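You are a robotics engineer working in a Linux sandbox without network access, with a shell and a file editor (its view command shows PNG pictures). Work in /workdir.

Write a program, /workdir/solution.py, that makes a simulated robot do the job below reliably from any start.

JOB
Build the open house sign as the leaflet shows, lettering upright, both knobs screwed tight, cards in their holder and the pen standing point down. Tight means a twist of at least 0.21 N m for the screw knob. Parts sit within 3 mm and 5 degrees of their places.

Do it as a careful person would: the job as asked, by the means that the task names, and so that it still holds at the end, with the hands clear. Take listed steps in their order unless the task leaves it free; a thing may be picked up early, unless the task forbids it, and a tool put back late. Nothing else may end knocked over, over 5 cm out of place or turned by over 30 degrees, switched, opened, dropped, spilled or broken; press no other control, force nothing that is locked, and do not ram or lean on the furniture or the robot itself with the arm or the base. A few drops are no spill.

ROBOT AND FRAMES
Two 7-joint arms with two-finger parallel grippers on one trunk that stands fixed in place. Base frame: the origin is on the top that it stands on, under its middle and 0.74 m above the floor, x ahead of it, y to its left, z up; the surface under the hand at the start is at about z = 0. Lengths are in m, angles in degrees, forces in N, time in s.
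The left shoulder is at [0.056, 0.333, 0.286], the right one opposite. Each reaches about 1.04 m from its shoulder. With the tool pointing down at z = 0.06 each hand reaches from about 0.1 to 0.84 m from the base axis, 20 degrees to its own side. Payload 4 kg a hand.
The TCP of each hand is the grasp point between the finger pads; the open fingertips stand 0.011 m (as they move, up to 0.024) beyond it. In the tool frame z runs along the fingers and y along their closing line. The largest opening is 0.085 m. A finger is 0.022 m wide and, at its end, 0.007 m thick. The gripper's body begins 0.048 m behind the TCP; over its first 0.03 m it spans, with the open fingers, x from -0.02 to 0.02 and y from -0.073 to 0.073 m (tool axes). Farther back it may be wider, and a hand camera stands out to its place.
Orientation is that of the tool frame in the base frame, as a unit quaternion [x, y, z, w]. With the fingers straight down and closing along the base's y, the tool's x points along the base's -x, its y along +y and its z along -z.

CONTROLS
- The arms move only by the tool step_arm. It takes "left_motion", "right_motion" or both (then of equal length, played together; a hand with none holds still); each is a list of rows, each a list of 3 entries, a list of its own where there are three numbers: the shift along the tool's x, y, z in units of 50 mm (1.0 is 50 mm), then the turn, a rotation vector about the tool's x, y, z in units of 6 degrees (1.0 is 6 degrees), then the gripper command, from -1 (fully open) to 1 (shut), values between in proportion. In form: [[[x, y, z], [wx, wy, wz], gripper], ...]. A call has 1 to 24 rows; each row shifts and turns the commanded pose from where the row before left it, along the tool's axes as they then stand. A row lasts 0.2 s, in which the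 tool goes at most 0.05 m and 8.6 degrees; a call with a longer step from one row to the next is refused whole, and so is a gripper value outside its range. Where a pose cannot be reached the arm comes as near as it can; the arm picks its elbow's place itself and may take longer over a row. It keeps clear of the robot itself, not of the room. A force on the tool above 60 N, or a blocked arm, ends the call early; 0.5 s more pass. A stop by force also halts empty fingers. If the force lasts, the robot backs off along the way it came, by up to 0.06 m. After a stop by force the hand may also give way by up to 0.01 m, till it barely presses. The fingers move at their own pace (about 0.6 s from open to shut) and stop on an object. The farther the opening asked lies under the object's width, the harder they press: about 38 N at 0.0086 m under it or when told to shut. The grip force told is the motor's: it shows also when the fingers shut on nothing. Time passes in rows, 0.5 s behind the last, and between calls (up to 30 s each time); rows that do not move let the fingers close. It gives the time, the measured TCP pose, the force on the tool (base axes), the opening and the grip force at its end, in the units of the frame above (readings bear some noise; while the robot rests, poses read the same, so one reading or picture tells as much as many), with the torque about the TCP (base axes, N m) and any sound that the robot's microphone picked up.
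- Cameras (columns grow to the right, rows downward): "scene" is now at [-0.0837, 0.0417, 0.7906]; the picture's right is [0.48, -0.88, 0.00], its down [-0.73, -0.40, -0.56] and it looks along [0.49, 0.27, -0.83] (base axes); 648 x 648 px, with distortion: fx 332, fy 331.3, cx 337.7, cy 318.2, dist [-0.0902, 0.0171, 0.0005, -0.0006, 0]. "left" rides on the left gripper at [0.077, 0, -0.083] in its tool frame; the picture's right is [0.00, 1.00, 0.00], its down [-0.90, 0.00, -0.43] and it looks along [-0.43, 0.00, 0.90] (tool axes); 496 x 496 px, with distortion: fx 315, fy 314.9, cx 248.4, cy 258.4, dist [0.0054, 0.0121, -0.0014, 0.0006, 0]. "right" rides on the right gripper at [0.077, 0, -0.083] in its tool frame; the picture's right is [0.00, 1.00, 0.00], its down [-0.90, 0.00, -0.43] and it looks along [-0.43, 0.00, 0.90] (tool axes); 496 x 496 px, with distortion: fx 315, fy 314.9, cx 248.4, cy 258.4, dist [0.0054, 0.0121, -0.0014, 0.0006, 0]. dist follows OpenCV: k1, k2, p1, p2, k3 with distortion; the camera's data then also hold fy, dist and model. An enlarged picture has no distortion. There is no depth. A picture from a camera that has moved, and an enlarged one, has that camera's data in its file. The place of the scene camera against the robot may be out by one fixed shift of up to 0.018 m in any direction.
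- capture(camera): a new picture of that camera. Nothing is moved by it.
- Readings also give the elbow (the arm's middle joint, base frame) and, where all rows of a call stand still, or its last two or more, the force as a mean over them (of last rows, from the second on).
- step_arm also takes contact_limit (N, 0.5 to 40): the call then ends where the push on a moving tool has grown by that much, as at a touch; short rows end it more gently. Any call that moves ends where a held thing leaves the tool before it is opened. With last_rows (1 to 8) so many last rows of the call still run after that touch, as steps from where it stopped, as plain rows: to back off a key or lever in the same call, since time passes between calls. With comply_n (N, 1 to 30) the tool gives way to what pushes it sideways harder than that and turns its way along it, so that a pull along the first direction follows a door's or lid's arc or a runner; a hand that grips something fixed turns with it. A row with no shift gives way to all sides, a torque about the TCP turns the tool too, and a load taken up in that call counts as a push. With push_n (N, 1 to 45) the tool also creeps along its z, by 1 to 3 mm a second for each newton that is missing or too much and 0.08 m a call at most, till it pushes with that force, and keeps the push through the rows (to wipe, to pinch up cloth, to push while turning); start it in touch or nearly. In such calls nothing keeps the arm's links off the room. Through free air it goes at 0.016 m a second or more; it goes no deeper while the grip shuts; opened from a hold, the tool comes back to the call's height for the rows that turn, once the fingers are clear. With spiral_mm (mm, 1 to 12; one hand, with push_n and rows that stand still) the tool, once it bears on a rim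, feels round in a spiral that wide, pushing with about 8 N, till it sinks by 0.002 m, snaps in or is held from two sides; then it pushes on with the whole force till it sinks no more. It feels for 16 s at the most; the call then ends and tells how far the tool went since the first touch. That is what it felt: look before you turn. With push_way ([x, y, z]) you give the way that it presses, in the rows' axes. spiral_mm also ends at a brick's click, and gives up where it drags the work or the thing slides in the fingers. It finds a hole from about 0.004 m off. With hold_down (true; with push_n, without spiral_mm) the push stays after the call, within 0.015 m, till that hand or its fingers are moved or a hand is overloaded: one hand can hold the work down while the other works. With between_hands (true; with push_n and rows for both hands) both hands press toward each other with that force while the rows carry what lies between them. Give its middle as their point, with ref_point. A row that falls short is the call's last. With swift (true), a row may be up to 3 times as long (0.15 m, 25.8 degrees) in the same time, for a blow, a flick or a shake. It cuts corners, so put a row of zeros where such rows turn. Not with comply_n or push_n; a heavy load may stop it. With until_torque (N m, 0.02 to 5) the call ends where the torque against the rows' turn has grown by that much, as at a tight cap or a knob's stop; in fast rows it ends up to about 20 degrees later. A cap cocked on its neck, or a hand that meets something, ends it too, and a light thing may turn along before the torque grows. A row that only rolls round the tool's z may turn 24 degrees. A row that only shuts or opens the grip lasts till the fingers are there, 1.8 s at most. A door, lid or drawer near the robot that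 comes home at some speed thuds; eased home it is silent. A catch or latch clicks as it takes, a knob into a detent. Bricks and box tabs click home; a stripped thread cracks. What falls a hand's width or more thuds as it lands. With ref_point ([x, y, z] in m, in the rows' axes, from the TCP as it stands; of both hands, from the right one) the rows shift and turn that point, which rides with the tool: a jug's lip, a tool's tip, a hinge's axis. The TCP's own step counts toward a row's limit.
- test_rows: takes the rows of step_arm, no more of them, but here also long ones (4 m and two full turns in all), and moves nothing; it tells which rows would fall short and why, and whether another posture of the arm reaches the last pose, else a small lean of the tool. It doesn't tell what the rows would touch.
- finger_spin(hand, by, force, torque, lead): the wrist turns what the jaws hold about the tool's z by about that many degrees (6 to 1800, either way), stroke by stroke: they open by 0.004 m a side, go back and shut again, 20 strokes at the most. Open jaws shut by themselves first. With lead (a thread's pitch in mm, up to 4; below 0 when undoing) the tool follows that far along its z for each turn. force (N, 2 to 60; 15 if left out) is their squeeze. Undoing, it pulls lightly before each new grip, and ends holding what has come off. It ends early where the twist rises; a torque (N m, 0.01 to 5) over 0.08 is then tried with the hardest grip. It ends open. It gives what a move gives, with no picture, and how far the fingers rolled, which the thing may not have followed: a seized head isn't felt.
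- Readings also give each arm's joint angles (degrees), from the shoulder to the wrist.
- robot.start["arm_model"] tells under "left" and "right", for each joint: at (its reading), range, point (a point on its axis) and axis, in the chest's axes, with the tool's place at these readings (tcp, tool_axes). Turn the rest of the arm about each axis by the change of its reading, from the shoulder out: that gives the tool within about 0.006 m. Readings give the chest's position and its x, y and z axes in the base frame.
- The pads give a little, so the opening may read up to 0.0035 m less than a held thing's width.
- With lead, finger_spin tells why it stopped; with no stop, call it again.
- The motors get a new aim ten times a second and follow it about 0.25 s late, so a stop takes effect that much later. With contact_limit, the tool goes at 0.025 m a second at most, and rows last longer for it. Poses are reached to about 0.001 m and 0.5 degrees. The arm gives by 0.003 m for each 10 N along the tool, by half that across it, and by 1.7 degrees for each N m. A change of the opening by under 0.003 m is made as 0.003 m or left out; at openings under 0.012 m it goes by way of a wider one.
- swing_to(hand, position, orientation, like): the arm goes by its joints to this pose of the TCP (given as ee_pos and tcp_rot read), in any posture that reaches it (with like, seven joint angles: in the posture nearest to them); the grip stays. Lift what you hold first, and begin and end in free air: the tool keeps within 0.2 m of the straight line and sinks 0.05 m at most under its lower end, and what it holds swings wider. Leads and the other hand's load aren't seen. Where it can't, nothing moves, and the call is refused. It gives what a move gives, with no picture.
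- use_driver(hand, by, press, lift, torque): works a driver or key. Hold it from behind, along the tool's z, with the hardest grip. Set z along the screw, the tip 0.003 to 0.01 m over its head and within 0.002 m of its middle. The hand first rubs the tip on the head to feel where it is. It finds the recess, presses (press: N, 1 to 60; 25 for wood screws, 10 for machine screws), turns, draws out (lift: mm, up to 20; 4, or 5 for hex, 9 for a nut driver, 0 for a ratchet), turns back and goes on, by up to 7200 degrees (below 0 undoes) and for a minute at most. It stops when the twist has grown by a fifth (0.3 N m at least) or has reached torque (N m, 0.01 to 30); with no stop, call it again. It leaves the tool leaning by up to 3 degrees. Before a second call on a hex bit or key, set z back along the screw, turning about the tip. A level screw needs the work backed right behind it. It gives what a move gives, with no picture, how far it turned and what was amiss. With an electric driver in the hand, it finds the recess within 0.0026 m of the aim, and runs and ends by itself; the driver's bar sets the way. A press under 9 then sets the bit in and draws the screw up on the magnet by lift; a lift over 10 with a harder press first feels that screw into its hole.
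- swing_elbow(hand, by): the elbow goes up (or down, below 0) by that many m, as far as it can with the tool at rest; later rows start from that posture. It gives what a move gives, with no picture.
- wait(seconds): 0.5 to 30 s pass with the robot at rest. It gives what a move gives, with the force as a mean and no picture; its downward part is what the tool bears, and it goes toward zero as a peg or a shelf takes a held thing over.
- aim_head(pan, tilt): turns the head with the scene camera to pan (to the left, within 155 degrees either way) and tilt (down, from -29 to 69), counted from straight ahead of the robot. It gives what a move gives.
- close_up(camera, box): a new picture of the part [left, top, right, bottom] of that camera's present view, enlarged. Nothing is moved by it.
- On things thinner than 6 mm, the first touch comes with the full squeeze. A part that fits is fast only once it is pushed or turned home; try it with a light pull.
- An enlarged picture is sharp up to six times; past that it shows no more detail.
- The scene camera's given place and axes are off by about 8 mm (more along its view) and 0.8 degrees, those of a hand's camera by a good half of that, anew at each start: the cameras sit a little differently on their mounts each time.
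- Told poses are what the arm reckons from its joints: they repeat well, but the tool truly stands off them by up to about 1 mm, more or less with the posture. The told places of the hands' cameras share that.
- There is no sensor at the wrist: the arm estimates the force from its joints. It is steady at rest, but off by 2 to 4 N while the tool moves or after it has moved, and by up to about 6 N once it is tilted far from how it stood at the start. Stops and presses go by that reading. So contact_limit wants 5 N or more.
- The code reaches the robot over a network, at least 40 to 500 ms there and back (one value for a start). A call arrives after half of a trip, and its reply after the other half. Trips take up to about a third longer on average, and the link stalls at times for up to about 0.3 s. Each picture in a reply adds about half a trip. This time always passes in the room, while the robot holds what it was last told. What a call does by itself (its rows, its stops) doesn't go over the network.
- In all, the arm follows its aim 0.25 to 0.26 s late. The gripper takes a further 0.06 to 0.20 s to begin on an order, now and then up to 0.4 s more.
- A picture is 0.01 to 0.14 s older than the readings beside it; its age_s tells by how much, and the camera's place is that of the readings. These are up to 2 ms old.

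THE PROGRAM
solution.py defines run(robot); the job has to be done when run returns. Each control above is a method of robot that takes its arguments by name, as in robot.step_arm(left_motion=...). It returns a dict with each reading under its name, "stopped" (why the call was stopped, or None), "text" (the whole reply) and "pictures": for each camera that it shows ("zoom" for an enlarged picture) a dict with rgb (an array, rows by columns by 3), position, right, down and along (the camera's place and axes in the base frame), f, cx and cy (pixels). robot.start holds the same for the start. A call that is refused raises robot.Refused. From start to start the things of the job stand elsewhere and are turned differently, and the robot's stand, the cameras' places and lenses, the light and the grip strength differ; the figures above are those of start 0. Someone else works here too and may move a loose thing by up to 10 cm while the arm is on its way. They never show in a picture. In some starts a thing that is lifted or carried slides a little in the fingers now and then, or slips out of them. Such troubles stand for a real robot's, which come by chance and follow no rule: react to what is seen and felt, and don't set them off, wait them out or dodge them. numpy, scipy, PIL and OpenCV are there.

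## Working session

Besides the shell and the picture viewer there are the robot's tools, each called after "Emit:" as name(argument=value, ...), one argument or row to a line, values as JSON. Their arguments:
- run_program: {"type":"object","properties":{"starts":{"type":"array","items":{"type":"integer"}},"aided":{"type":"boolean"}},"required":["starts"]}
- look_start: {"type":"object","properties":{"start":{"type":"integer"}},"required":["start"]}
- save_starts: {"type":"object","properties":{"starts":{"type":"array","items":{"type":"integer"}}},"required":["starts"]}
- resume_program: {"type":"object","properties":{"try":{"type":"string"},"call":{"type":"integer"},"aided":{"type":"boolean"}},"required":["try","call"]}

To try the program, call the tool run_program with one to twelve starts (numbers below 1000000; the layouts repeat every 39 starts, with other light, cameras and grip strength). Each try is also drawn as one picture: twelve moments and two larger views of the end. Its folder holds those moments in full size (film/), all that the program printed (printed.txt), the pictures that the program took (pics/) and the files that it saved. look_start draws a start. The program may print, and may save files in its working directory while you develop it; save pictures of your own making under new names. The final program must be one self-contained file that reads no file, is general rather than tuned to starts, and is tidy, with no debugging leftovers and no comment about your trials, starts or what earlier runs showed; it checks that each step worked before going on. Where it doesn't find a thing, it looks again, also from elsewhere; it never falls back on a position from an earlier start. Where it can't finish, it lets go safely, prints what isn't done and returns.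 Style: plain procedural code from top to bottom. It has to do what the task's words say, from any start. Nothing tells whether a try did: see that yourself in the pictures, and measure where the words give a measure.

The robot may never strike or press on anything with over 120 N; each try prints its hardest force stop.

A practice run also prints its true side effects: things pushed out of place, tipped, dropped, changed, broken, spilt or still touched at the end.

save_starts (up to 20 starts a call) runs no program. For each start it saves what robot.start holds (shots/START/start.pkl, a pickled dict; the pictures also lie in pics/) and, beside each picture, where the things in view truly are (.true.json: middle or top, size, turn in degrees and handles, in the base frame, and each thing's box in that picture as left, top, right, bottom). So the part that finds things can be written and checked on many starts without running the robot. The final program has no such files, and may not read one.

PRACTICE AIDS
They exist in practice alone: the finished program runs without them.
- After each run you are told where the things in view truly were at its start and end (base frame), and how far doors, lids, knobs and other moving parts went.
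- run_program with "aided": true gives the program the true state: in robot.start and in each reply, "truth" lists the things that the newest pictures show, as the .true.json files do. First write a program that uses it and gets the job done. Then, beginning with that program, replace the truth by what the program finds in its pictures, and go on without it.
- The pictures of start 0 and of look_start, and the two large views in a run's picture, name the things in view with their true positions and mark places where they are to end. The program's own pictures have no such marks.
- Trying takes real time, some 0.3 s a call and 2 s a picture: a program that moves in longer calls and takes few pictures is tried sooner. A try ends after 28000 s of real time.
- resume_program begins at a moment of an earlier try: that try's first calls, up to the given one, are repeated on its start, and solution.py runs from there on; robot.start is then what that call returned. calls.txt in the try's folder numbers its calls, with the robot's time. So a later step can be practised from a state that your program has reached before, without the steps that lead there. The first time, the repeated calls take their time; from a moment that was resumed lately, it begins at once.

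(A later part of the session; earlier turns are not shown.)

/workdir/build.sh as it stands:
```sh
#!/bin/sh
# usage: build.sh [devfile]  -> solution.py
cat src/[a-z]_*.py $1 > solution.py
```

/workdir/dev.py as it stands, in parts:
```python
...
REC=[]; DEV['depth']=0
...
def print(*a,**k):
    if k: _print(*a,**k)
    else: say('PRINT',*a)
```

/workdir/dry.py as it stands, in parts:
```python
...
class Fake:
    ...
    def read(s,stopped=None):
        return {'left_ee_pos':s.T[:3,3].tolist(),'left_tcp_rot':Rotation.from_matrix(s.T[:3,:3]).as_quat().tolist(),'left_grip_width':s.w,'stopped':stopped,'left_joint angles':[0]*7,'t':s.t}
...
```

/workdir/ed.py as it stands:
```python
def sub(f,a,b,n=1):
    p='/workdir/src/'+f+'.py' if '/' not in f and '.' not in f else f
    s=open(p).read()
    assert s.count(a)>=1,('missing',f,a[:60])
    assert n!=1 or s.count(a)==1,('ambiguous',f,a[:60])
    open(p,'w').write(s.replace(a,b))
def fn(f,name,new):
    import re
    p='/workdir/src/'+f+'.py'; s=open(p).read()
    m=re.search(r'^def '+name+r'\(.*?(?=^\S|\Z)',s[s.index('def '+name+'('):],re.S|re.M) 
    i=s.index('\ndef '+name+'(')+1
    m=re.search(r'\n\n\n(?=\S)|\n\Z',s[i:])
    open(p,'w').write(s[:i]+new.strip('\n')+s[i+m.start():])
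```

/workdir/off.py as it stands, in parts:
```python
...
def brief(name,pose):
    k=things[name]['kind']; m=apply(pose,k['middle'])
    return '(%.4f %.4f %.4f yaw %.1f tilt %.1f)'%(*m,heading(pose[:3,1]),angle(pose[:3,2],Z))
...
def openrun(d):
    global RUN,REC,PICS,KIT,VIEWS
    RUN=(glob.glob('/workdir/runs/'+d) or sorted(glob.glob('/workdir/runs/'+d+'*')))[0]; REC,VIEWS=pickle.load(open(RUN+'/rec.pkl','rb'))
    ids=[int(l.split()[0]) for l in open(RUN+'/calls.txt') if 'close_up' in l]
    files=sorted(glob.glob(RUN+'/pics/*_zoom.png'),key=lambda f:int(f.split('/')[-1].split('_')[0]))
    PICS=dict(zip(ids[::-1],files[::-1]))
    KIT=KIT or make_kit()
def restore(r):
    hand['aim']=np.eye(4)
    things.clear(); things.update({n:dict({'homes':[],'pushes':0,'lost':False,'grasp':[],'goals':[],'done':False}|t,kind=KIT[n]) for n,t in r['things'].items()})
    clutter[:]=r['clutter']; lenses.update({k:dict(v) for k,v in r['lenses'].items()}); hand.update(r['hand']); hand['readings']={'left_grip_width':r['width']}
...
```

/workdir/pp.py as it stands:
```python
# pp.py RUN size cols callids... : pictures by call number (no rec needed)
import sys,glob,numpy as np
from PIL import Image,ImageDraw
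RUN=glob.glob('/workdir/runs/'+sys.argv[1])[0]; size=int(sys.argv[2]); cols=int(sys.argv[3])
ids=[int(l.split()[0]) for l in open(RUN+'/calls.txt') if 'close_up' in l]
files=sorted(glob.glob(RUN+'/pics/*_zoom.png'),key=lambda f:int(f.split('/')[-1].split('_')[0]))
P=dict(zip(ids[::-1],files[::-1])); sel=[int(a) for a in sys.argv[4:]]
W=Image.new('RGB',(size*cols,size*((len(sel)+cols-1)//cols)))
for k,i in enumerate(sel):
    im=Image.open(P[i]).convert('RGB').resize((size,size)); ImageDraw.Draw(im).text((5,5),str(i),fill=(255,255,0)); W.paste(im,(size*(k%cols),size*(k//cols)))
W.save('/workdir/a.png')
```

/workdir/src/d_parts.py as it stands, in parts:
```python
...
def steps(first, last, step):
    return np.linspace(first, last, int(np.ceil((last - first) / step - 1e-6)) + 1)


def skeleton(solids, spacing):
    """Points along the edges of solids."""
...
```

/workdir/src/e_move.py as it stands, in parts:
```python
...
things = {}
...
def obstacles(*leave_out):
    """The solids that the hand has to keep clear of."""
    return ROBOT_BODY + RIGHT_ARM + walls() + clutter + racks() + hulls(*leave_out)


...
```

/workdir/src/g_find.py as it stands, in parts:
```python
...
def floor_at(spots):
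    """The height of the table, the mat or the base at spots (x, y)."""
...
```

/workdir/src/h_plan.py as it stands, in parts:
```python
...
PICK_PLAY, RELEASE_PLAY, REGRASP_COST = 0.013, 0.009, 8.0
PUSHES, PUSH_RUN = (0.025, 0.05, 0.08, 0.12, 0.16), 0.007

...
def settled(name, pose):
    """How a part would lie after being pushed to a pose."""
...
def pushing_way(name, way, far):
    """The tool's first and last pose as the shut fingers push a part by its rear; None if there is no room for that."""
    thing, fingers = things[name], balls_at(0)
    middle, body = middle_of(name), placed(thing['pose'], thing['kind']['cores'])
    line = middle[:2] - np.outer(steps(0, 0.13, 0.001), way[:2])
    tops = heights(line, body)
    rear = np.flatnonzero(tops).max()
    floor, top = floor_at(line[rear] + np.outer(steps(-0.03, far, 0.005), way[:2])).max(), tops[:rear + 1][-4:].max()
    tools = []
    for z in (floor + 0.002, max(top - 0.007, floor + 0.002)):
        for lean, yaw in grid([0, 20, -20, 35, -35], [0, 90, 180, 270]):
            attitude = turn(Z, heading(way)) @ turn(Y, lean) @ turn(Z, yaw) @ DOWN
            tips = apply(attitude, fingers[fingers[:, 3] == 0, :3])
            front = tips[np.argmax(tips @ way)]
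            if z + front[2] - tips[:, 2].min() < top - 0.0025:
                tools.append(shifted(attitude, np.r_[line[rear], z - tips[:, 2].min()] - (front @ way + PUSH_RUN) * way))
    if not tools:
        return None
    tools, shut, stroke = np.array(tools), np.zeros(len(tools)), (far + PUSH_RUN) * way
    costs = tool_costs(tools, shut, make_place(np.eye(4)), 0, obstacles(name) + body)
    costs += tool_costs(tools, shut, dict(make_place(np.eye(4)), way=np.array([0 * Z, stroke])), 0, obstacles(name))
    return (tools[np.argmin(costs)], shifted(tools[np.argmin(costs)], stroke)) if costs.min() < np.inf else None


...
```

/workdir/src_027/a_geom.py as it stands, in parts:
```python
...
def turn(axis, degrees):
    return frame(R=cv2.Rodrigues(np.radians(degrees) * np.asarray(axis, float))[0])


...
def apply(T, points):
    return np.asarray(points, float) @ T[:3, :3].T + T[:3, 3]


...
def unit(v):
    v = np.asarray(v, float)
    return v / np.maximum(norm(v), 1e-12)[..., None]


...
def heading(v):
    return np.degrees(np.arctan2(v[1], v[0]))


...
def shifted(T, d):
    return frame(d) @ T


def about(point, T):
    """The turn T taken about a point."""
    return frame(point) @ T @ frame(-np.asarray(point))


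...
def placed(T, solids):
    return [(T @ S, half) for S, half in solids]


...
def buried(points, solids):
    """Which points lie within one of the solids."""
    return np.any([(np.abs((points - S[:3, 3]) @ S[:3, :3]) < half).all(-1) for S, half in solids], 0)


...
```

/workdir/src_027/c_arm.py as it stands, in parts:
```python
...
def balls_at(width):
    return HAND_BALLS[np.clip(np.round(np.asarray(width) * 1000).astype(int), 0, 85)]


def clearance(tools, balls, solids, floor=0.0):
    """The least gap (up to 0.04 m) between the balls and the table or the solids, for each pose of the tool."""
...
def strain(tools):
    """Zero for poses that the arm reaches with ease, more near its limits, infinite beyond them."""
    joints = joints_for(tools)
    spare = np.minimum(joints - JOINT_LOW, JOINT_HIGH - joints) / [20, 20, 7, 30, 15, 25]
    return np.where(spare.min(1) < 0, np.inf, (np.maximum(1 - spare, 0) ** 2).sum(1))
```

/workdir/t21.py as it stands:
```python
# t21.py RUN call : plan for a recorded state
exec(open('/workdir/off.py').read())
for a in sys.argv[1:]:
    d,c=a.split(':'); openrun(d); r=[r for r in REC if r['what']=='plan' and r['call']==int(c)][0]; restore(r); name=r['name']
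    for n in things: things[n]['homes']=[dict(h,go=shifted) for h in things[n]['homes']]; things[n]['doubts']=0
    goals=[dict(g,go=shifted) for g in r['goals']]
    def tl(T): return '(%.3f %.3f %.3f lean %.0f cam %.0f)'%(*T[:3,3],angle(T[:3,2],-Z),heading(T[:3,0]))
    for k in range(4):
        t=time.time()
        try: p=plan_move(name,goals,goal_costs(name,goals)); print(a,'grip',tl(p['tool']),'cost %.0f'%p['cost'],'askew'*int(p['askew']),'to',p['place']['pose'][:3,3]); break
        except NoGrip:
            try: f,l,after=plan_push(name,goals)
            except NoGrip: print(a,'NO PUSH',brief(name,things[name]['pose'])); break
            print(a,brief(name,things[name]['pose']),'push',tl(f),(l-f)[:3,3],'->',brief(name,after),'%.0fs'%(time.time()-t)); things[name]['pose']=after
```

```bash
cd /workdir && (python t21.py 027_start106:251 & python t21.py 027_start131:157; wait); python pp.py 027_start131 600 3 149 153 154 155 156 2>&1 | tail -1; sed -n 122,136p runs/027_start131/log.txt
```

```text
027_start131:157 NO PUSH (0.3606 0.6624 0.0110 yaw 92.1 tilt 90.0)
027_start106:251 (0.2382 0.5781 0.0110 yaw 92.7 tilt 90.0) push (0.241 0.689 0.034 lean 0 cam 89) [-0.001 -0.032  0.   ] -> (0.2376 0.5535 0.0240 yaw 88.7 tilt 90.0) 6s
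027_start106:251 grip (0.237 0.542 0.049 lean 53 cam 89) cost 19  to [0.209 0.58  0.101]
KeyError: 149
149 301.6 PRINT the arm was stopped: dropped for a test; trying again
157 310.7    fit green strip pic 153 n 1 sh 0.12 p 0.28 (0.3465 0.6293 0.0234 y89.2 t0.4) err[-14.5 -32.7  12.4] T[y-88 t90] 
157 310.7    fit green strip pic 153 n 21 sh 0.17 p 0.45 (0.3479 0.6621 0.0234 y90.0 t0.4) err[-13.1   0.1  12.4] T[y-88 t90] 
157 310.7    fit green strip pic 153 n 2 sh 0.32 p 0.55 (0.3491 0.6619 0.0230 y92.1 t0.0) err[-11.9  -0.1  12. ] T[y-88 t90] 
157 310.7    fit green strip pic 153 n 21 sh 0.35 p 0.57 (0.3485 0.6771 0.0230 y92.1 t0.0) err[-12.5  15.1  12. ] T[y-88 t90] 
157 310.7    fit green strip pic 153 n 9 sh 0.22 p 0.35 (0.3495 0.6559 0.0361 y92.3 t8.2) err[-11.5  -6.1  25.1] T[y-88 t90] 
157 310.7    fit green strip pic 153 n 25 sh 0.90 p 0.65 (0.3605 0.6624 0.0100 y-177.8 t90.5) err[-0.5  0.4 -1. ] T[y-88 t90] 
157 310.7    fit green strip pic 153 n 21 sh 0.90 p 0.68 (0.3604 0.6624 0.0100 y-177.8 t90.7) err[-0.6  0.4 -1. ] T[y-88 t90] 
157 310.7    fit green strip pic 153 n 7 sh 0.82 p 0.65 (0.3606 0.6624 0.0110 y-177.9 t90.0) err[-0.4  0.4  0. ] T[y-88 t90] 
157 310.7    fit green strip pic 153 n 21 sh 0.82 p 0.65 (0.3606 0.6624 0.0110 y-177.9 t90.0) err[-0.4  0.4  0. ] T[y-88 t90] 
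157 310.7    fit green strip pic 153 n 9 sh 0.28 p 0.69 (0.3611 0.6545 0.0241 y-177.7 t90.1) err[ 0.1 -7.5 13.1] T[y-88 t90] 
157 310.7 NOT IN PLACE green strip [ 15.4 221.5 -23.   -1.7  90.    1.7]
157 310.7 TROUBLE in plan_move : there is no way to grip the green strip
157 310.7 drag green strip (0.361 0.662 0.038 lean 0 cam 180) [ -5.99 159.89   0.  ]
160 329.1    swing [-26.7, 32.4, 31.3, 101.9, -20.7, 51.5, -112.8] -> [-47.0, 30.2, 1.6, 101.1, -1.1, 48.6, -131.0]
```

View /workdir/a.png

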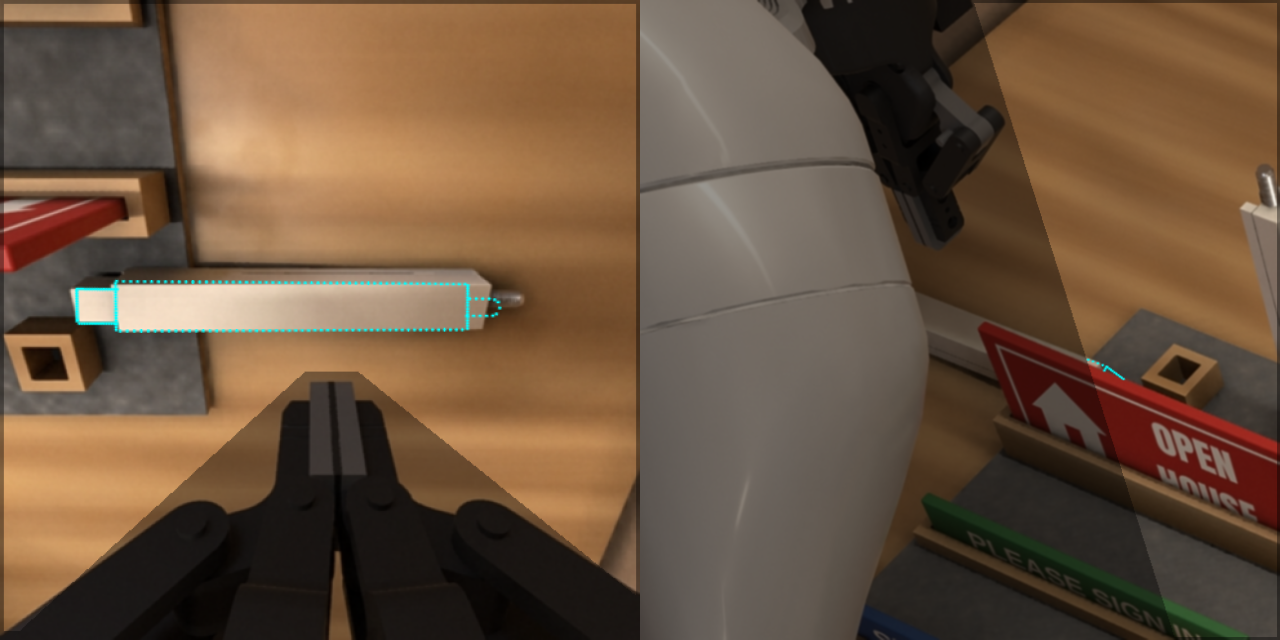

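```bash
cd /workdir && cat > t22.py <<'EOF'
exec(open('/workdir/off.py').read())
a=sys.argv[1]
d,c=a.split(':'); openrun(d); r=[r for r in REC if r['what']=='plan' and r['call']==int(c)][0]; restore(r); name=r['name']
for n,t in things.items():
    for S,h in t['rack']: print(n,'rack',S[:3,3].round(4),h,round(heading(S[:3,1]),1))
print('base',things['base']['pose'][:3,3], brief(name,things[name]['pose']))
print([ (S[:3,3].round(3).tolist(),h.round(3).tolist()) for S,h in clutter])
thing=things[name]; kind=thing['kind']
box, half = placed(thing['pose'], [kind['outline']])[0]
skin = apply(box, skeleton([(np.eye(4), half)], 0.006)) + 0.003 * Z
solids=obstacles(name)
for side in (0,180):
  for far in PUSHES:
    for veer in [0,2,-2,4,-4]:
        turned = about(box[:3, 3], turn(Z, veer))
        way = apply(turn(Z, heading(box[:3, np.argmax(half)]) + side + veer), X)
        caught = buried(apply(turned, skin) + np.outer(steps(0, far, 0.005), way)[:, None], solids).mean(1)
        e=pushing_way(name,way,far)
        print(side,far,veer,way.round(2),'caught %.3f now %.3f'%(caught.max(),buried(skin, solids).mean()),e is not None,brief(name,settled(name, shifted(turned @ thing['pose'], far * way))))
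EOF
python t22.py 027_start106:251 | head -42;  python t22.py 027_start131:157 | awk 'NR<14 || $3==0 || $3==-2'
```

```text
red panel rack [0.34  0.595 0.023] [0.011 0.1   0.015] 90.0
green strip rack [0.275 0.595 0.015] [0.011 0.1   0.006] 90.0
blue strip rack [0.209 0.595 0.015] [0.011 0.1   0.006] 90.1
pen rack [0.376 0.106 0.019] [0.012 0.012 0.011] 85.7
rail rack [0.379 0.283 0.014] [0.021 0.006 0.006] 90.4
rail rack [0.379 0.401 0.014] [0.021 0.006 0.006] 90.4
first post rack [0.405 0.64  0.017] [0.014 0.014 0.009] -90.0
second post rack [0.405 0.55  0.017] [0.014 0.014 0.009] 89.6
base [0.244 0.34  0.034] (0.2382 0.5781 0.0110 yaw 92.7 tilt 90.0)
[([0.244, -0.241, 0.005], [0.081, 0.025, 0.005]), ([0.221, 0.684, 0.01], [0.01, 0.002, 0.01]), ([0.287, 0.056, 0.01], [0.018, 0.056, 0.01]), ([0.29, 0.16, 0.01], [0.004, 0.005, 0.01]), ([0.312, -0.243, 0.005], [0.079, 0.025, 0.005]), ([0.414, -0.261, 0.075], [0.071, 0.061, 0.075])]
0 0.025 0 [-0.05  1.    0.  ] caught 0.125 now 0.083 False (0.2370 0.6030 0.0110 yaw 92.7 tilt 90.0)
0 0.025 2 [-0.08  1.    0.  ] caught 0.208 now 0.083 False (0.2378 0.6031 0.0170 yaw 94.7 tilt 123.0)
0 0.025 -2 [-0.01  1.    0.  ] caught 0.042 now 0.083 False (0.2379 0.6031 0.0110 yaw 90.7 tilt 90.0)
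0 0.025 4 [-0.12  0.99  0.  ] caught 0.236 now 0.083 False (0.2363 0.6029 0.0183 yaw 96.3 tilt 110.0)
0 0.025 -4 [0.02 1.   0.  ] caught 0.000 now 0.083 False (0.2387 0.6031 0.0110 yaw 88.7 tilt 90.0)
0 0.05 0 [-0.05  1.    0.  ] caught 0.139 now 0.083 False (0.2358 0.6280 0.0110 yaw 92.7 tilt 90.0)
0 0.05 2 [-0.08  1.    0.  ] caught 0.208 now 0.083 False (0.2357 0.6280 0.0170 yaw 94.7 tilt 123.0)
0 0.05 -2 [-0.01  1.    0.  ] caught 0.056 now 0.083 False (0.2376 0.6281 0.0110 yaw 90.7 tilt 90.0)
0 0.05 4 [-0.12  0.99  0.  ] caught 0.236 now 0.083 False (0.2335 0.6277 0.0189 yaw 96.2 tilt 111.6)
0 0.05 -4 [0.02 1.   0.  ] caught 0.000 now 0.083 False (0.2393 0.6281 0.0110 yaw 88.7 tilt 90.0)
0 0.08 0 [-0.05  1.    0.  ] caught 0.139 now 0.083 False (0.2344 0.6580 0.0110 yaw 92.7 tilt 90.0)
0 0.08 2 [-0.08  1.    0.  ] caught 0.208 now 0.083 False (0.2333 0.6579 0.0170 yaw 94.7 tilt 123.0)
0 0.08 -2 [-0.01  1.    0.  ] caught 0.056 now 0.083 False (0.2372 0.6581 0.0110 yaw 90.7 tilt 90.0)
0 0.08 4 [-0.12  0.99  0.  ] caught 0.236 now 0.083 False (0.2309 0.6578 0.0193 yaw 96.7 tilt 132.3)
0 0.08 -4 [0.02 1.   0.  ] caught 0.000 now 0.083 False (0.2400 0.6581 0.0110 yaw 88.7 tilt 90.0)
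0 0.12 0 [-0.05  1.    0.  ] caught 0.139 now 0.083 False (0.2326 0.6979 0.0110 yaw 92.7 tilt 90.0)
0 0.12 2 [-0.08  1.    0.  ] caught 0.208 now 0.083 False (0.2299 0.6980 0.0169 yaw 96.0 tilt 121.8)
0 0.12 -2 [-0.01  1.    0.  ] caught 0.056 now 0.083 False (0.2367 0.6981 0.0110 yaw 90.7 tilt 90.0)
0 0.12 4 [-0.12  0.99  0.  ] caught 0.236 now 0.083 False (0.2259 0.6977 0.0178 yaw 98.1 tilt 125.9)
0 0.12 -4 [0.02 1.   0.  ] caught 0.000 now 0.083 False (0.2409 0.6980 0.0110 yaw 88.7 tilt 90.0)
0 0.16 0 [-0.05  1.    0.  ] caught 0.139 now 0.083 False (0.2307 0.7381 0.0086 yaw 92.7 tilt 90.5)
0 0.16 2 [-0.08  1.    0.  ] caught 0.208 now 0.083 False (0.2267 0.7378 0.0144 yaw 95.6 tilt 122.6)
0 0.16 -2 [-0.01  1.    0.  ] caught 0.056 now 0.083 False (0.2363 0.7383 0.0085 yaw 90.7 tilt 90.0)
0 0.16 4 [-0.12  0.99  0.  ] caught 0.236 now 0.083 False (0.2195 0.7375 0.0170 yaw 96.7 tilt 90.0)
0 0.16 -4 [0.02 1.   0.  ] caught 0.000 now 0.083 False (0.2419 0.7382 0.0085 yaw 88.7 tilt 90.0)
180 0.025 0 [ 0.05 -1.    0.  ] caught 0.111 now 0.083 False (0.2393 0.5535 0.0240 yaw 92.7 tilt 90.0)
180 0.025 2 [ 0.08 -1.    0.  ] caught 0.167 now 0.083 False (0.2402 0.5536 0.0240 yaw 94.7 tilt 90.0)
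180 0.025 -2 [ 0.01 -1.    0.  ] caught 0.083 now 0.083 True (0.2385 0.5535 0.0240 yaw 90.7 tilt 90.0)
180 0.025 4 [ 0.12 -0.99  0.  ] caught 0.208 now 0.083 False (0.2410 0.5537 0.0240 yaw 96.7 tilt 90.0)
180 0.025 -4 [-0.02 -1.    0.  ] caught 0.083 now 0.083 True (0.2376 0.5535 0.0240 yaw 88.7 tilt 90.0)
180 0.05 0 [ 0.05 -1.    0.  ] caught 0.208 now 0.083 False (0.2405 0.5286 0.0260 yaw 92.7 tilt 90.0)
180 0.05 2 [ 0.08 -1.    0.  ] caught 0.236 now 0.083 False (0.2422 0.5287 0.0260 yaw 94.7 tilt 90.0)
red panel rack [0.389 0.693 0.023] [0.011 0.1   0.015] 90.1
green strip rack [0.325 0.695 0.015] [0.011 0.1   0.006] 90.0
blue strip rack [0.258 0.696 0.015] [0.011 0.1   0.006] 90.2
pen rack [0.425 0.206 0.019] [0.012 0.012 0.011] 84.7
rail rack [0.431 0.382 0.014] [0.021 0.006 0.006] 90.1
rail rack [0.43  0.5   0.014] [0.021 0.006 0.006] 90.1
first post rack [0.455 0.65  0.017] [0.014 0.014 0.009] 90.4
second post rack [0.455 0.74  0.017] [0.014 0.014 0.009] -90.0
base [0.295 0.44  0.034] (0.3606 0.6624 0.0110 yaw 92.1 tilt 90.0)
[([0.265, 0.26, 0.01], [0.004, 0.003, 0.01]), ([0.295, -0.141, 0.005], [0.081, 0.026, 0.005]), ([0.34, 0.154, 0.01], [0.054, 0.018, 0.01]), ([0.443, -0.143, 0.075], [0.105, 0.079, 0.075]), ([0.341, 0.26, 0.01], [0.004, 0.003, 0.01])]
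0 0.025 0 [-0.04  1.    0.  ] caught 0.000 now 0.000 False (0.3597 0.6874 0.0110 yaw 92.1 tilt 90.0)
0 0.025 2 [-0.07  1.    0.  ] caught 0.083 now 0.000 False (0.3588 0.6874 0.0110 yaw 94.1 tilt 90.0)
0 0.025 -2 [-0.  1.  0.] caught 0.000 now 0.000 False (0.3605 0.6874 0.0110 yaw 90.1 tilt 90.0)
0 0.05 0 [-0.04  1.    0.  ] caught 0.000 now 0.000 False (0.3587 0.7124 0.0110 yaw 92.1 tilt 90.0)
0 0.05 -2 [-0.  1.  0.] caught 0.000 now 0.000 False (0.3605 0.7124 0.0110 yaw 90.1 tilt 90.0)
0 0.08 0 [-0.04  1.    0.  ] caught 0.000 now 0.000 False (0.3576 0.7424 0.0110 yaw 92.1 tilt 90.0)
0 0.08 -2 [-0.  1.  0.] caught 0.000 now 0.000 False (0.3604 0.7424 0.0110 yaw 90.1 tilt 90.0)
0 0.12 0 [-0.04  1.    0.  ] caught 0.000 now 0.000 False (0.3561 0.7823 0.0110 yaw 92.1 tilt 90.0)
0 0.12 -2 [-0.  1.  0.] caught 0.000 now 0.000 False (0.3603 0.7824 0.0110 yaw 90.1 tilt 90.0)
0 0.16 0 [-0.04  1.    0.  ] caught 0.000 now 0.000 False (0.3546 0.8225 0.0094 yaw 92.1 tilt 90.0)
0 0.16 -2 [-0.  1.  0.] caught 0.000 now 0.000 False (0.3602 0.8227 0.0094 yaw 90.1 tilt 90.0)
180 0.025 0 [ 0.04 -1.    0.  ] caught 0.069 now 0.000 True (0.3615 0.6379 0.0252 yaw 92.1 tilt 90.0)
180 0.025 -2 [ 0. -1.  0.] caught 0.083 now 0.000 True (0.3607 0.6379 0.0252 yaw 90.1 tilt 90.0)
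180 0.05 0 [ 0.04 -1.    0.  ] caught 0.125 now 0.000 True (0.3625 0.6130 0.0276 yaw 92.1 tilt 90.0)
180 0.05 -2 [ 0. -1.  0.] caught 0.139 now 0.000 True (0.3607 0.6130 0.0276 yaw 90.1 tilt 90.0)
180 0.08 0 [ 0.04 -1.    0.  ] caught 0.194 now 0.000 True (0.3636 0.5825 0.0110 yaw 92.1 tilt 90.0)
180 0.08 -2 [ 0. -1.  0.] caught 0.208 now 0.000 True (0.3608 0.5831 0.0322 yaw 90.1 tilt 90.0)
180 0.12 0 [ 0.04 -1.    0.  ] caught 0.292 now 0.000 True (0.3651 0.5425 0.0110 yaw 92.1 tilt 90.0)
180 0.12 -2 [ 0. -1.  0.] caught 0.306 now 0.000 True (0.3609 0.5424 0.0110 yaw 90.1 tilt 90.0)
180 0.16 0 [ 0.04 -1.    0.  ] caught 0.375 now 0.000 True (0.3690 0.5025 0.0272 yaw 91.3 tilt 142.7)
180 0.16 -2 [ 0. -1.  0.] caught 0.389 now 0.000 True (0.3610 0.5024 0.0110 yaw 90.1 tilt 90.0)
```

```bash
cd /workdir && cat > e2.py <<'EOF'
from ed import *
sub('h_plan',"0.16), 0.007","0.16), 0.004")
sub('h_plan',"""            caught = buried(apply(turned, skin) + np.outer(steps(0, far, 0.005), way)[:, None], solids).mean(1)
            ends = caught.max() < buried(skin, solids).mean() + 0.01 and pushing_way(name, way, far)
""","""            swept = apply(turned, skin) + np.outer(steps(0, far, 0.005), way)[:, None]
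            caught = any(buried(swept, [each]).mean(1).max() > buried(skin, [each]).mean() + 0.01 for each in solids)
            ends = not caught and pushing_way(name, way, far)
""")
EOF
python e2.py; python t21.py 027_start106:251 ; cat dd.sh; (timeout 500 python fall.py green 0 30 & timeout 500 python fall.py blue 30 60; wait)
```

```text
027_start106:251 NO PUSH (0.2382 0.5781 0.0110 yaw 92.7 tilt 90.0)
#!/bin/bash
# dd.sh seed layouts...
seed=$1; shift; a=(); b=(); i=0
for x in "$@"; do if (( i % 2 )); then b+=($x); else a+=($x); fi; i=$((i+1)); done
export OMP_NUM_THREADS=1 OPENBLAS_NUM_THREADS=1
cd /workdir; python dry.py $seed ${a[@]} > /tmp/d0.txt 2>&1 & python dry.py $seed ${b[@]} > /tmp/d1.txt 2>&1; wait; cat /tmp/d0.txt /tmp/d1.txt | sort -n | cut -c1-200
blue strip ok: 2 2 2 2 2 2 2 2 2 2 2 2 2 2 2 2 2 2 2 2 2 2 2 2 2 2 2 2 2 2
green strip ok: 3 4d 4 3 4 4 3 3 3 3 3 3 3 3 3d 4 4 3 4 4 3 4 3 3 3 3 4 3 3 3
```

```bash
cd /workdir && cat > e2.py <<'EOF'
from ed import *
sub('h_plan',"""    floor, top = floor_at(line[rear] + np.outer(steps(-0.03, far, 0.005), way[:2])).max(), tops[:rear + 1][-4:].max()
""","""    top, floors = tops[:rear + 1][-4:].max(), floor_at(line[rear] + np.outer(steps(-0.03, far, 0.005), way[:2]))
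    floor = floors[floors < top].max(initial=0)
""")
EOF
python e2.py; python t21.py 027_start106:251 & python t21.py 027_start121:$(python - <<'EOF'
import pickle,re
print([l.split()[0] for l in open('/workdir/runs/027_start121/log.txt') if 'TROUBLE in plan_move' in l][0])
EOF
); wait
```

```text
027_start106:251 NO PUSH (0.2382 0.5781 0.0110 yaw 92.7 tilt 90.0)
027_start121:257 (0.2904 0.5998 0.0110 yaw 90.0 tilt 90.0) push (0.290 0.501 0.037 lean 20 cam 90) [0.    0.084 0.   ] -> (0.2905 0.6798 0.0110 yaw 90.0 tilt 90.0) 6s
027_start121:257 grip (0.290 0.717 0.036 lean 0 cam 90) cost 36  to [0.305 0.735 0.003]
```

```bash
cd /workdir && cat > t23.py <<'EOF'
exec(open('/workdir/off.py').read())
a=sys.argv[1]
d,c=a.split(':'); openrun(d); r=[r for r in REC if r['what']=='plan' and r['call']==int(c)][0]; restore(r); name=r['name']
_tc=tool_costs
def tool_costs(tools,w,place,play,solids):
    c=_tc(tools,w,place,play,solids)
    for T,x in zip(tools,c):
        g=[clearance(T[None],balls_at(0),[s],-1)[0] for s in solids]; k=int(np.argmin(g))
        print(T[:3,3].round(4),T[:3,2].round(2),round(heading(T[:3,0])),x,'strain %.1f'%strain(T[None])[0],'%.4f'%g[k],solids[k][0][:3,3].round(3))
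    return c
print(pushing_way(name,unit(np.array([.02,1,0])),0.08))
EOF
python t23.py 027_start106:251
```

```text
[0.236 0.47  0.034] [ 0.  0. -1.] -91 inf strain inf -1.0000 [0.244 0.34  0.021]
[0.236 0.475 0.034] [-0.  0. -1.] -1 inf strain inf -1.0000 [0.244 0.34  0.021]
[0.236 0.47  0.034] [-0. -0. -1.] 89 inf strain inf -1.0000 [0.244 0.34  0.021]
[0.236 0.475 0.034] [ 0. -0. -1.] 179 inf strain inf -1.0000 [0.244 0.34  0.021]
[0.236 0.479 0.036] [-0.01 -0.34 -0.94] -91 inf strain 0.9 -1.0000 [0.244 0.34  0.021]
[0.236 0.483 0.035] [-0.01 -0.34 -0.94] -1 inf strain 0.0 0.0008 [0.238 0.578 0.011]
[0.236 0.479 0.036] [-0.01 -0.34 -0.94] 89 inf strain 0.0 -1.0000 [0.244 0.34  0.021]
[0.236 0.483 0.035] [-0.01 -0.34 -0.94] 179 inf strain 0.0 0.0008 [0.238 0.578 0.011]
[0.236 0.486 0.036] [-0.01 -0.57 -0.82] -91 inf strain inf -1.0000 [0.244 0.34  0.021]
[0.236 0.49  0.034] [-0.01 -0.57 -0.82] -1 inf strain 0.0 -1.0000 [0.238 0.578 0.011]
[0.236 0.486 0.036] [-0.01 -0.57 -0.82] 89 inf strain 0.0 -1.0000 [0.244 0.34  0.021]
[0.236 0.49  0.034] [-0.01 -0.57 -0.82] 179 inf strain 0.0 -1.0000 [0.238 0.578 0.011]
[0.236 0.47  0.034] [ 0.  0. -1.] -91 inf strain inf -1.0000 [0.244 0.34  0.021]
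[0.236 0.475 0.034] [-0.  0. -1.] -1 inf strain inf -1.0000 [0.244 0.34  0.021]
[0.236 0.47  0.034] [-0. -0. -1.] 89 inf strain inf -1.0000 [0.244 0.34  0.021]
[0.236 0.475 0.034] [ 0. -0. -1.] 179 inf strain inf -1.0000 [0.244 0.34  0.021]
[0.236 0.479 0.036] [-0.01 -0.34 -0.94] -91 inf strain 0.9 -1.0000 [0.244 0.34  0.021]
[0.236 0.483 0.035] [-0.01 -0.34 -0.94] -1 inf strain 0.0 0.0008 [0.238 0.578 0.011]
[0.236 0.479 0.036] [-0.01 -0.34 -0.94] 89 inf strain 0.0 -1.0000 [0.244 0.34  0.021]
[0.236 0.483 0.035] [-0.01 -0.34 -0.94] 179 inf strain 0.0 0.0008 [0.238 0.578 0.011]
[0.236 0.486 0.036] [-0.01 -0.57 -0.82] -91 inf strain inf -1.0000 [0.244 0.34  0.021]
[0.236 0.49  0.034] [-0.01 -0.57 -0.82] -1 inf strain 0.0 -1.0000 [0.238 0.578 0.011]
[0.236 0.486 0.036] [-0.01 -0.57 -0.82] 89 inf strain 0.0 -1.0000 [0.244 0.34  0.021]
[0.236 0.49  0.034] [-0.01 -0.57 -0.82] 179 inf strain 0.0 -1.0000 [0.238 0.578 0.011]
[0.236 0.47  0.034] [ 0.  0. -1.] -91 inf strain inf -1.0000 [0.244 0.34  0.021]
[0.236 0.475 0.034] [-0.  0. -1.] -1 inf strain inf -1.0000 [0.244 0.34  0.021]
[0.236 0.47  0.034] [-0. -0. -1.] 89 inf strain inf -1.0000 [0.244 0.34  0.021]
[0.236 0.475 0.034] [ 0. -0. -1.] 179 inf strain inf -1.0000 [0.244 0.34  0.021]
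[0.236 0.479 0.036] [-0.01 -0.34 -0.94] -91 inf strain 0.9 -1.0000 [0.244 0.34  0.021]
[0.236 0.483 0.035] [-0.01 -0.34 -0.94] -1 inf strain 0.0 0.0010 [0.244 0.34  0.021]
[0.236 0.479 0.036] [-0.01 -0.34 -0.94] 89 inf strain 0.0 -1.0000 [0.244 0.34  0.021]
[0.236 0.483 0.035] [-0.01 -0.34 -0.94] 179 inf strain 0.0 0.0010 [0.244 0.34  0.021]
[0.236 0.486 0.036] [-0.01 -0.57 -0.82] -91 inf strain inf -1.0000 [0.244 0.34  0.021]
[0.236 0.49  0.034] [-0.01 -0.57 -0.82] -1 8.077144146333339 strain 0.0 0.0020 [0.305 0.34  0.004]
[0.236 0.486 0.036] [-0.01 -0.57 -0.82] 89 inf strain 0.0 -1.0000 [0.244 0.34  0.021]
[0.236 0.49  0.034] [-0.01 -0.57 -0.82] 179 8.077144146333339 strain 0.0 0.0020 [0.305 0.34  0.004]
[0.236 0.47  0.034] [ 0.  0. -1.] -91 inf strain inf -1.0000 [0.244 0.34  0.021]
[0.236 0.475 0.034] [-0.  0. -1.] -1 inf strain inf -1.0000 [0.244 0.34  0.021]
[0.236 0.47  0.034] [-0. -0. -1.] 89 inf strain inf -1.0000 [0.244 0.34  0.021]
[0.236 0.475 0.034] [ 0. -0. -1.] 179 inf strain inf -1.0000 [0.244 0.34  0.021]
[0.236 0.479 0.036] [-0.01 -0.34 -0.94] -91 inf strain 0.9 -1.0000 [0.244 0.34  0.021]
[0.236 0.483 0.035] [-0.01 -0.34 -0.94] -1 inf strain 0.0 0.0010 [0.244 0.34  0.021]
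[0.236 0.479 0.036] [-0.01 -0.34 -0.94] 89 inf strain 0.0 -1.0000 [0.244 0.34  0.021]
[0.236 0.483 0.035] [-0.01 -0.34 -0.94] 179 inf strain 0.0 0.0010 [0.244 0.34  0.021]
[0.236 0.486 0.036] [-0.01 -0.57 -0.82] -91 inf strain inf -1.0000 [0.244 0.34  0.021]
[0.236 0.49  0.034] [-0.01 -0.57 -0.82] -1 8.077144146333339 strain 0.0 0.0020 [0.305 0.34  0.004]
[0.236 0.486 0.036] [-0.01 -0.57 -0.82] 89 inf strain 0.0 -1.0000 [0.244 0.34  0.021]
[0.236 0.49  0.034] [-0.01 -0.57 -0.82] 179 8.077144146333339 strain 0.0 0.0020 [0.305 0.34  0.004]
None
```

```bash
cd /workdir && cp drops.txt drops_027.txt && echo "{}" > drops.txt && ./dd.sh 0 $(seq 0 38)
```

```text
0 OK picks 15 t 464 cpu 18 fk:23 sk:22  
1 OK picks 15 t 443 cpu 21 fk:18 sk:37  
2 OK picks 14 t 429 cpu 19 car:24  
3 OK picks 16 t 462 cpu 30 fk:16 sk:14 car:14  
4 OK picks 15 t 446 cpu 26 fk:16 car:14  
5 OK picks 15 t 444 cpu 24 fk:16 sk:16  
6 OK picks 15 t 446 cpu 22 fk:18 sk:17  
7 OK picks 15 t 460 cpu 22 fk:14 sk:14  
8 OK picks 15 t 445 cpu 27 sk:16 car:14  
9 OK picks 15 t 458 cpu 21 fk:16 sk:21  
10 OK picks 15 t 458 cpu 21 fk:16 sk:26  
11 OK picks 14 t 419 cpu 15 sk:15  
12 OK picks 14 t 430 cpu 16 sk:22  
13 OK picks 13 t 406 cpu 10   
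14 OK picks 14 t 427 cpu 15 fk:23  
15 OK picks 15 t 462 cpu 27 sk:21 car:21  
16 OK picks 16 t 462 cpu 29 fk:16 sk:21 hol:25  
17 OK picks 14 t 427 cpu 18 fk:17  
18 OK picks 16 t 464 cpu 32 fk:16 sk:15 car:14  
19 OK picks 15 t 456 cpu 24 fk:17 sk:15  
20 OK picks 15 t 448 cpu 19 fk:24 sk:23  
21 OK picks 14 t 448 cpu 15 fk:26  
22 OK picks 14 t 421 cpu 12 sk:18  
23 OK picks 15 t 441 cpu 22 fk:16 sk:14  
24 OK picks 14 t 422 cpu 19 car:14  
25 OK picks 15 t 465 cpu 20 fk:22 sk:28  
26 OK picks 15 t 444 cpu 19 fk:18 sk:17  
27 OK picks 16 t 505 cpu 26 fk:18 sk:27 hol:21  
28 OK picks 15 t 485 cpu 25 fk:14 sk:22  
29 OK picks 14 t 423 cpu 17 sk:16  
30 OK picks 14 t 420 cpu 17 car:14  
31 OK picks 15 t 440 cpu 18 fk:16 sk:23  
32 OK picks 14 t 430 cpu 15 sk:15  
33 OK picks 14 t 426 cpu 18 car:30  
34 OK picks 15 t 443 cpu 21 sk:15 car:14  
35 OK picks 13 t 412 cpu 8   
36 OK picks 14 t 430 cpu 13 fk:14 sk:20  
37 OK picks 15 t 454 cpu 19 fk:17 sk:25  
38 OK picks 15 t 444 cpu 16 fk:15 sk:14  
```

```bash
cd /workdir && ./build.sh dev.py && cp -r src src_028 && python -c "import ast;ast.parse(open('solution.py').read())"
```

```text
(no output)
```

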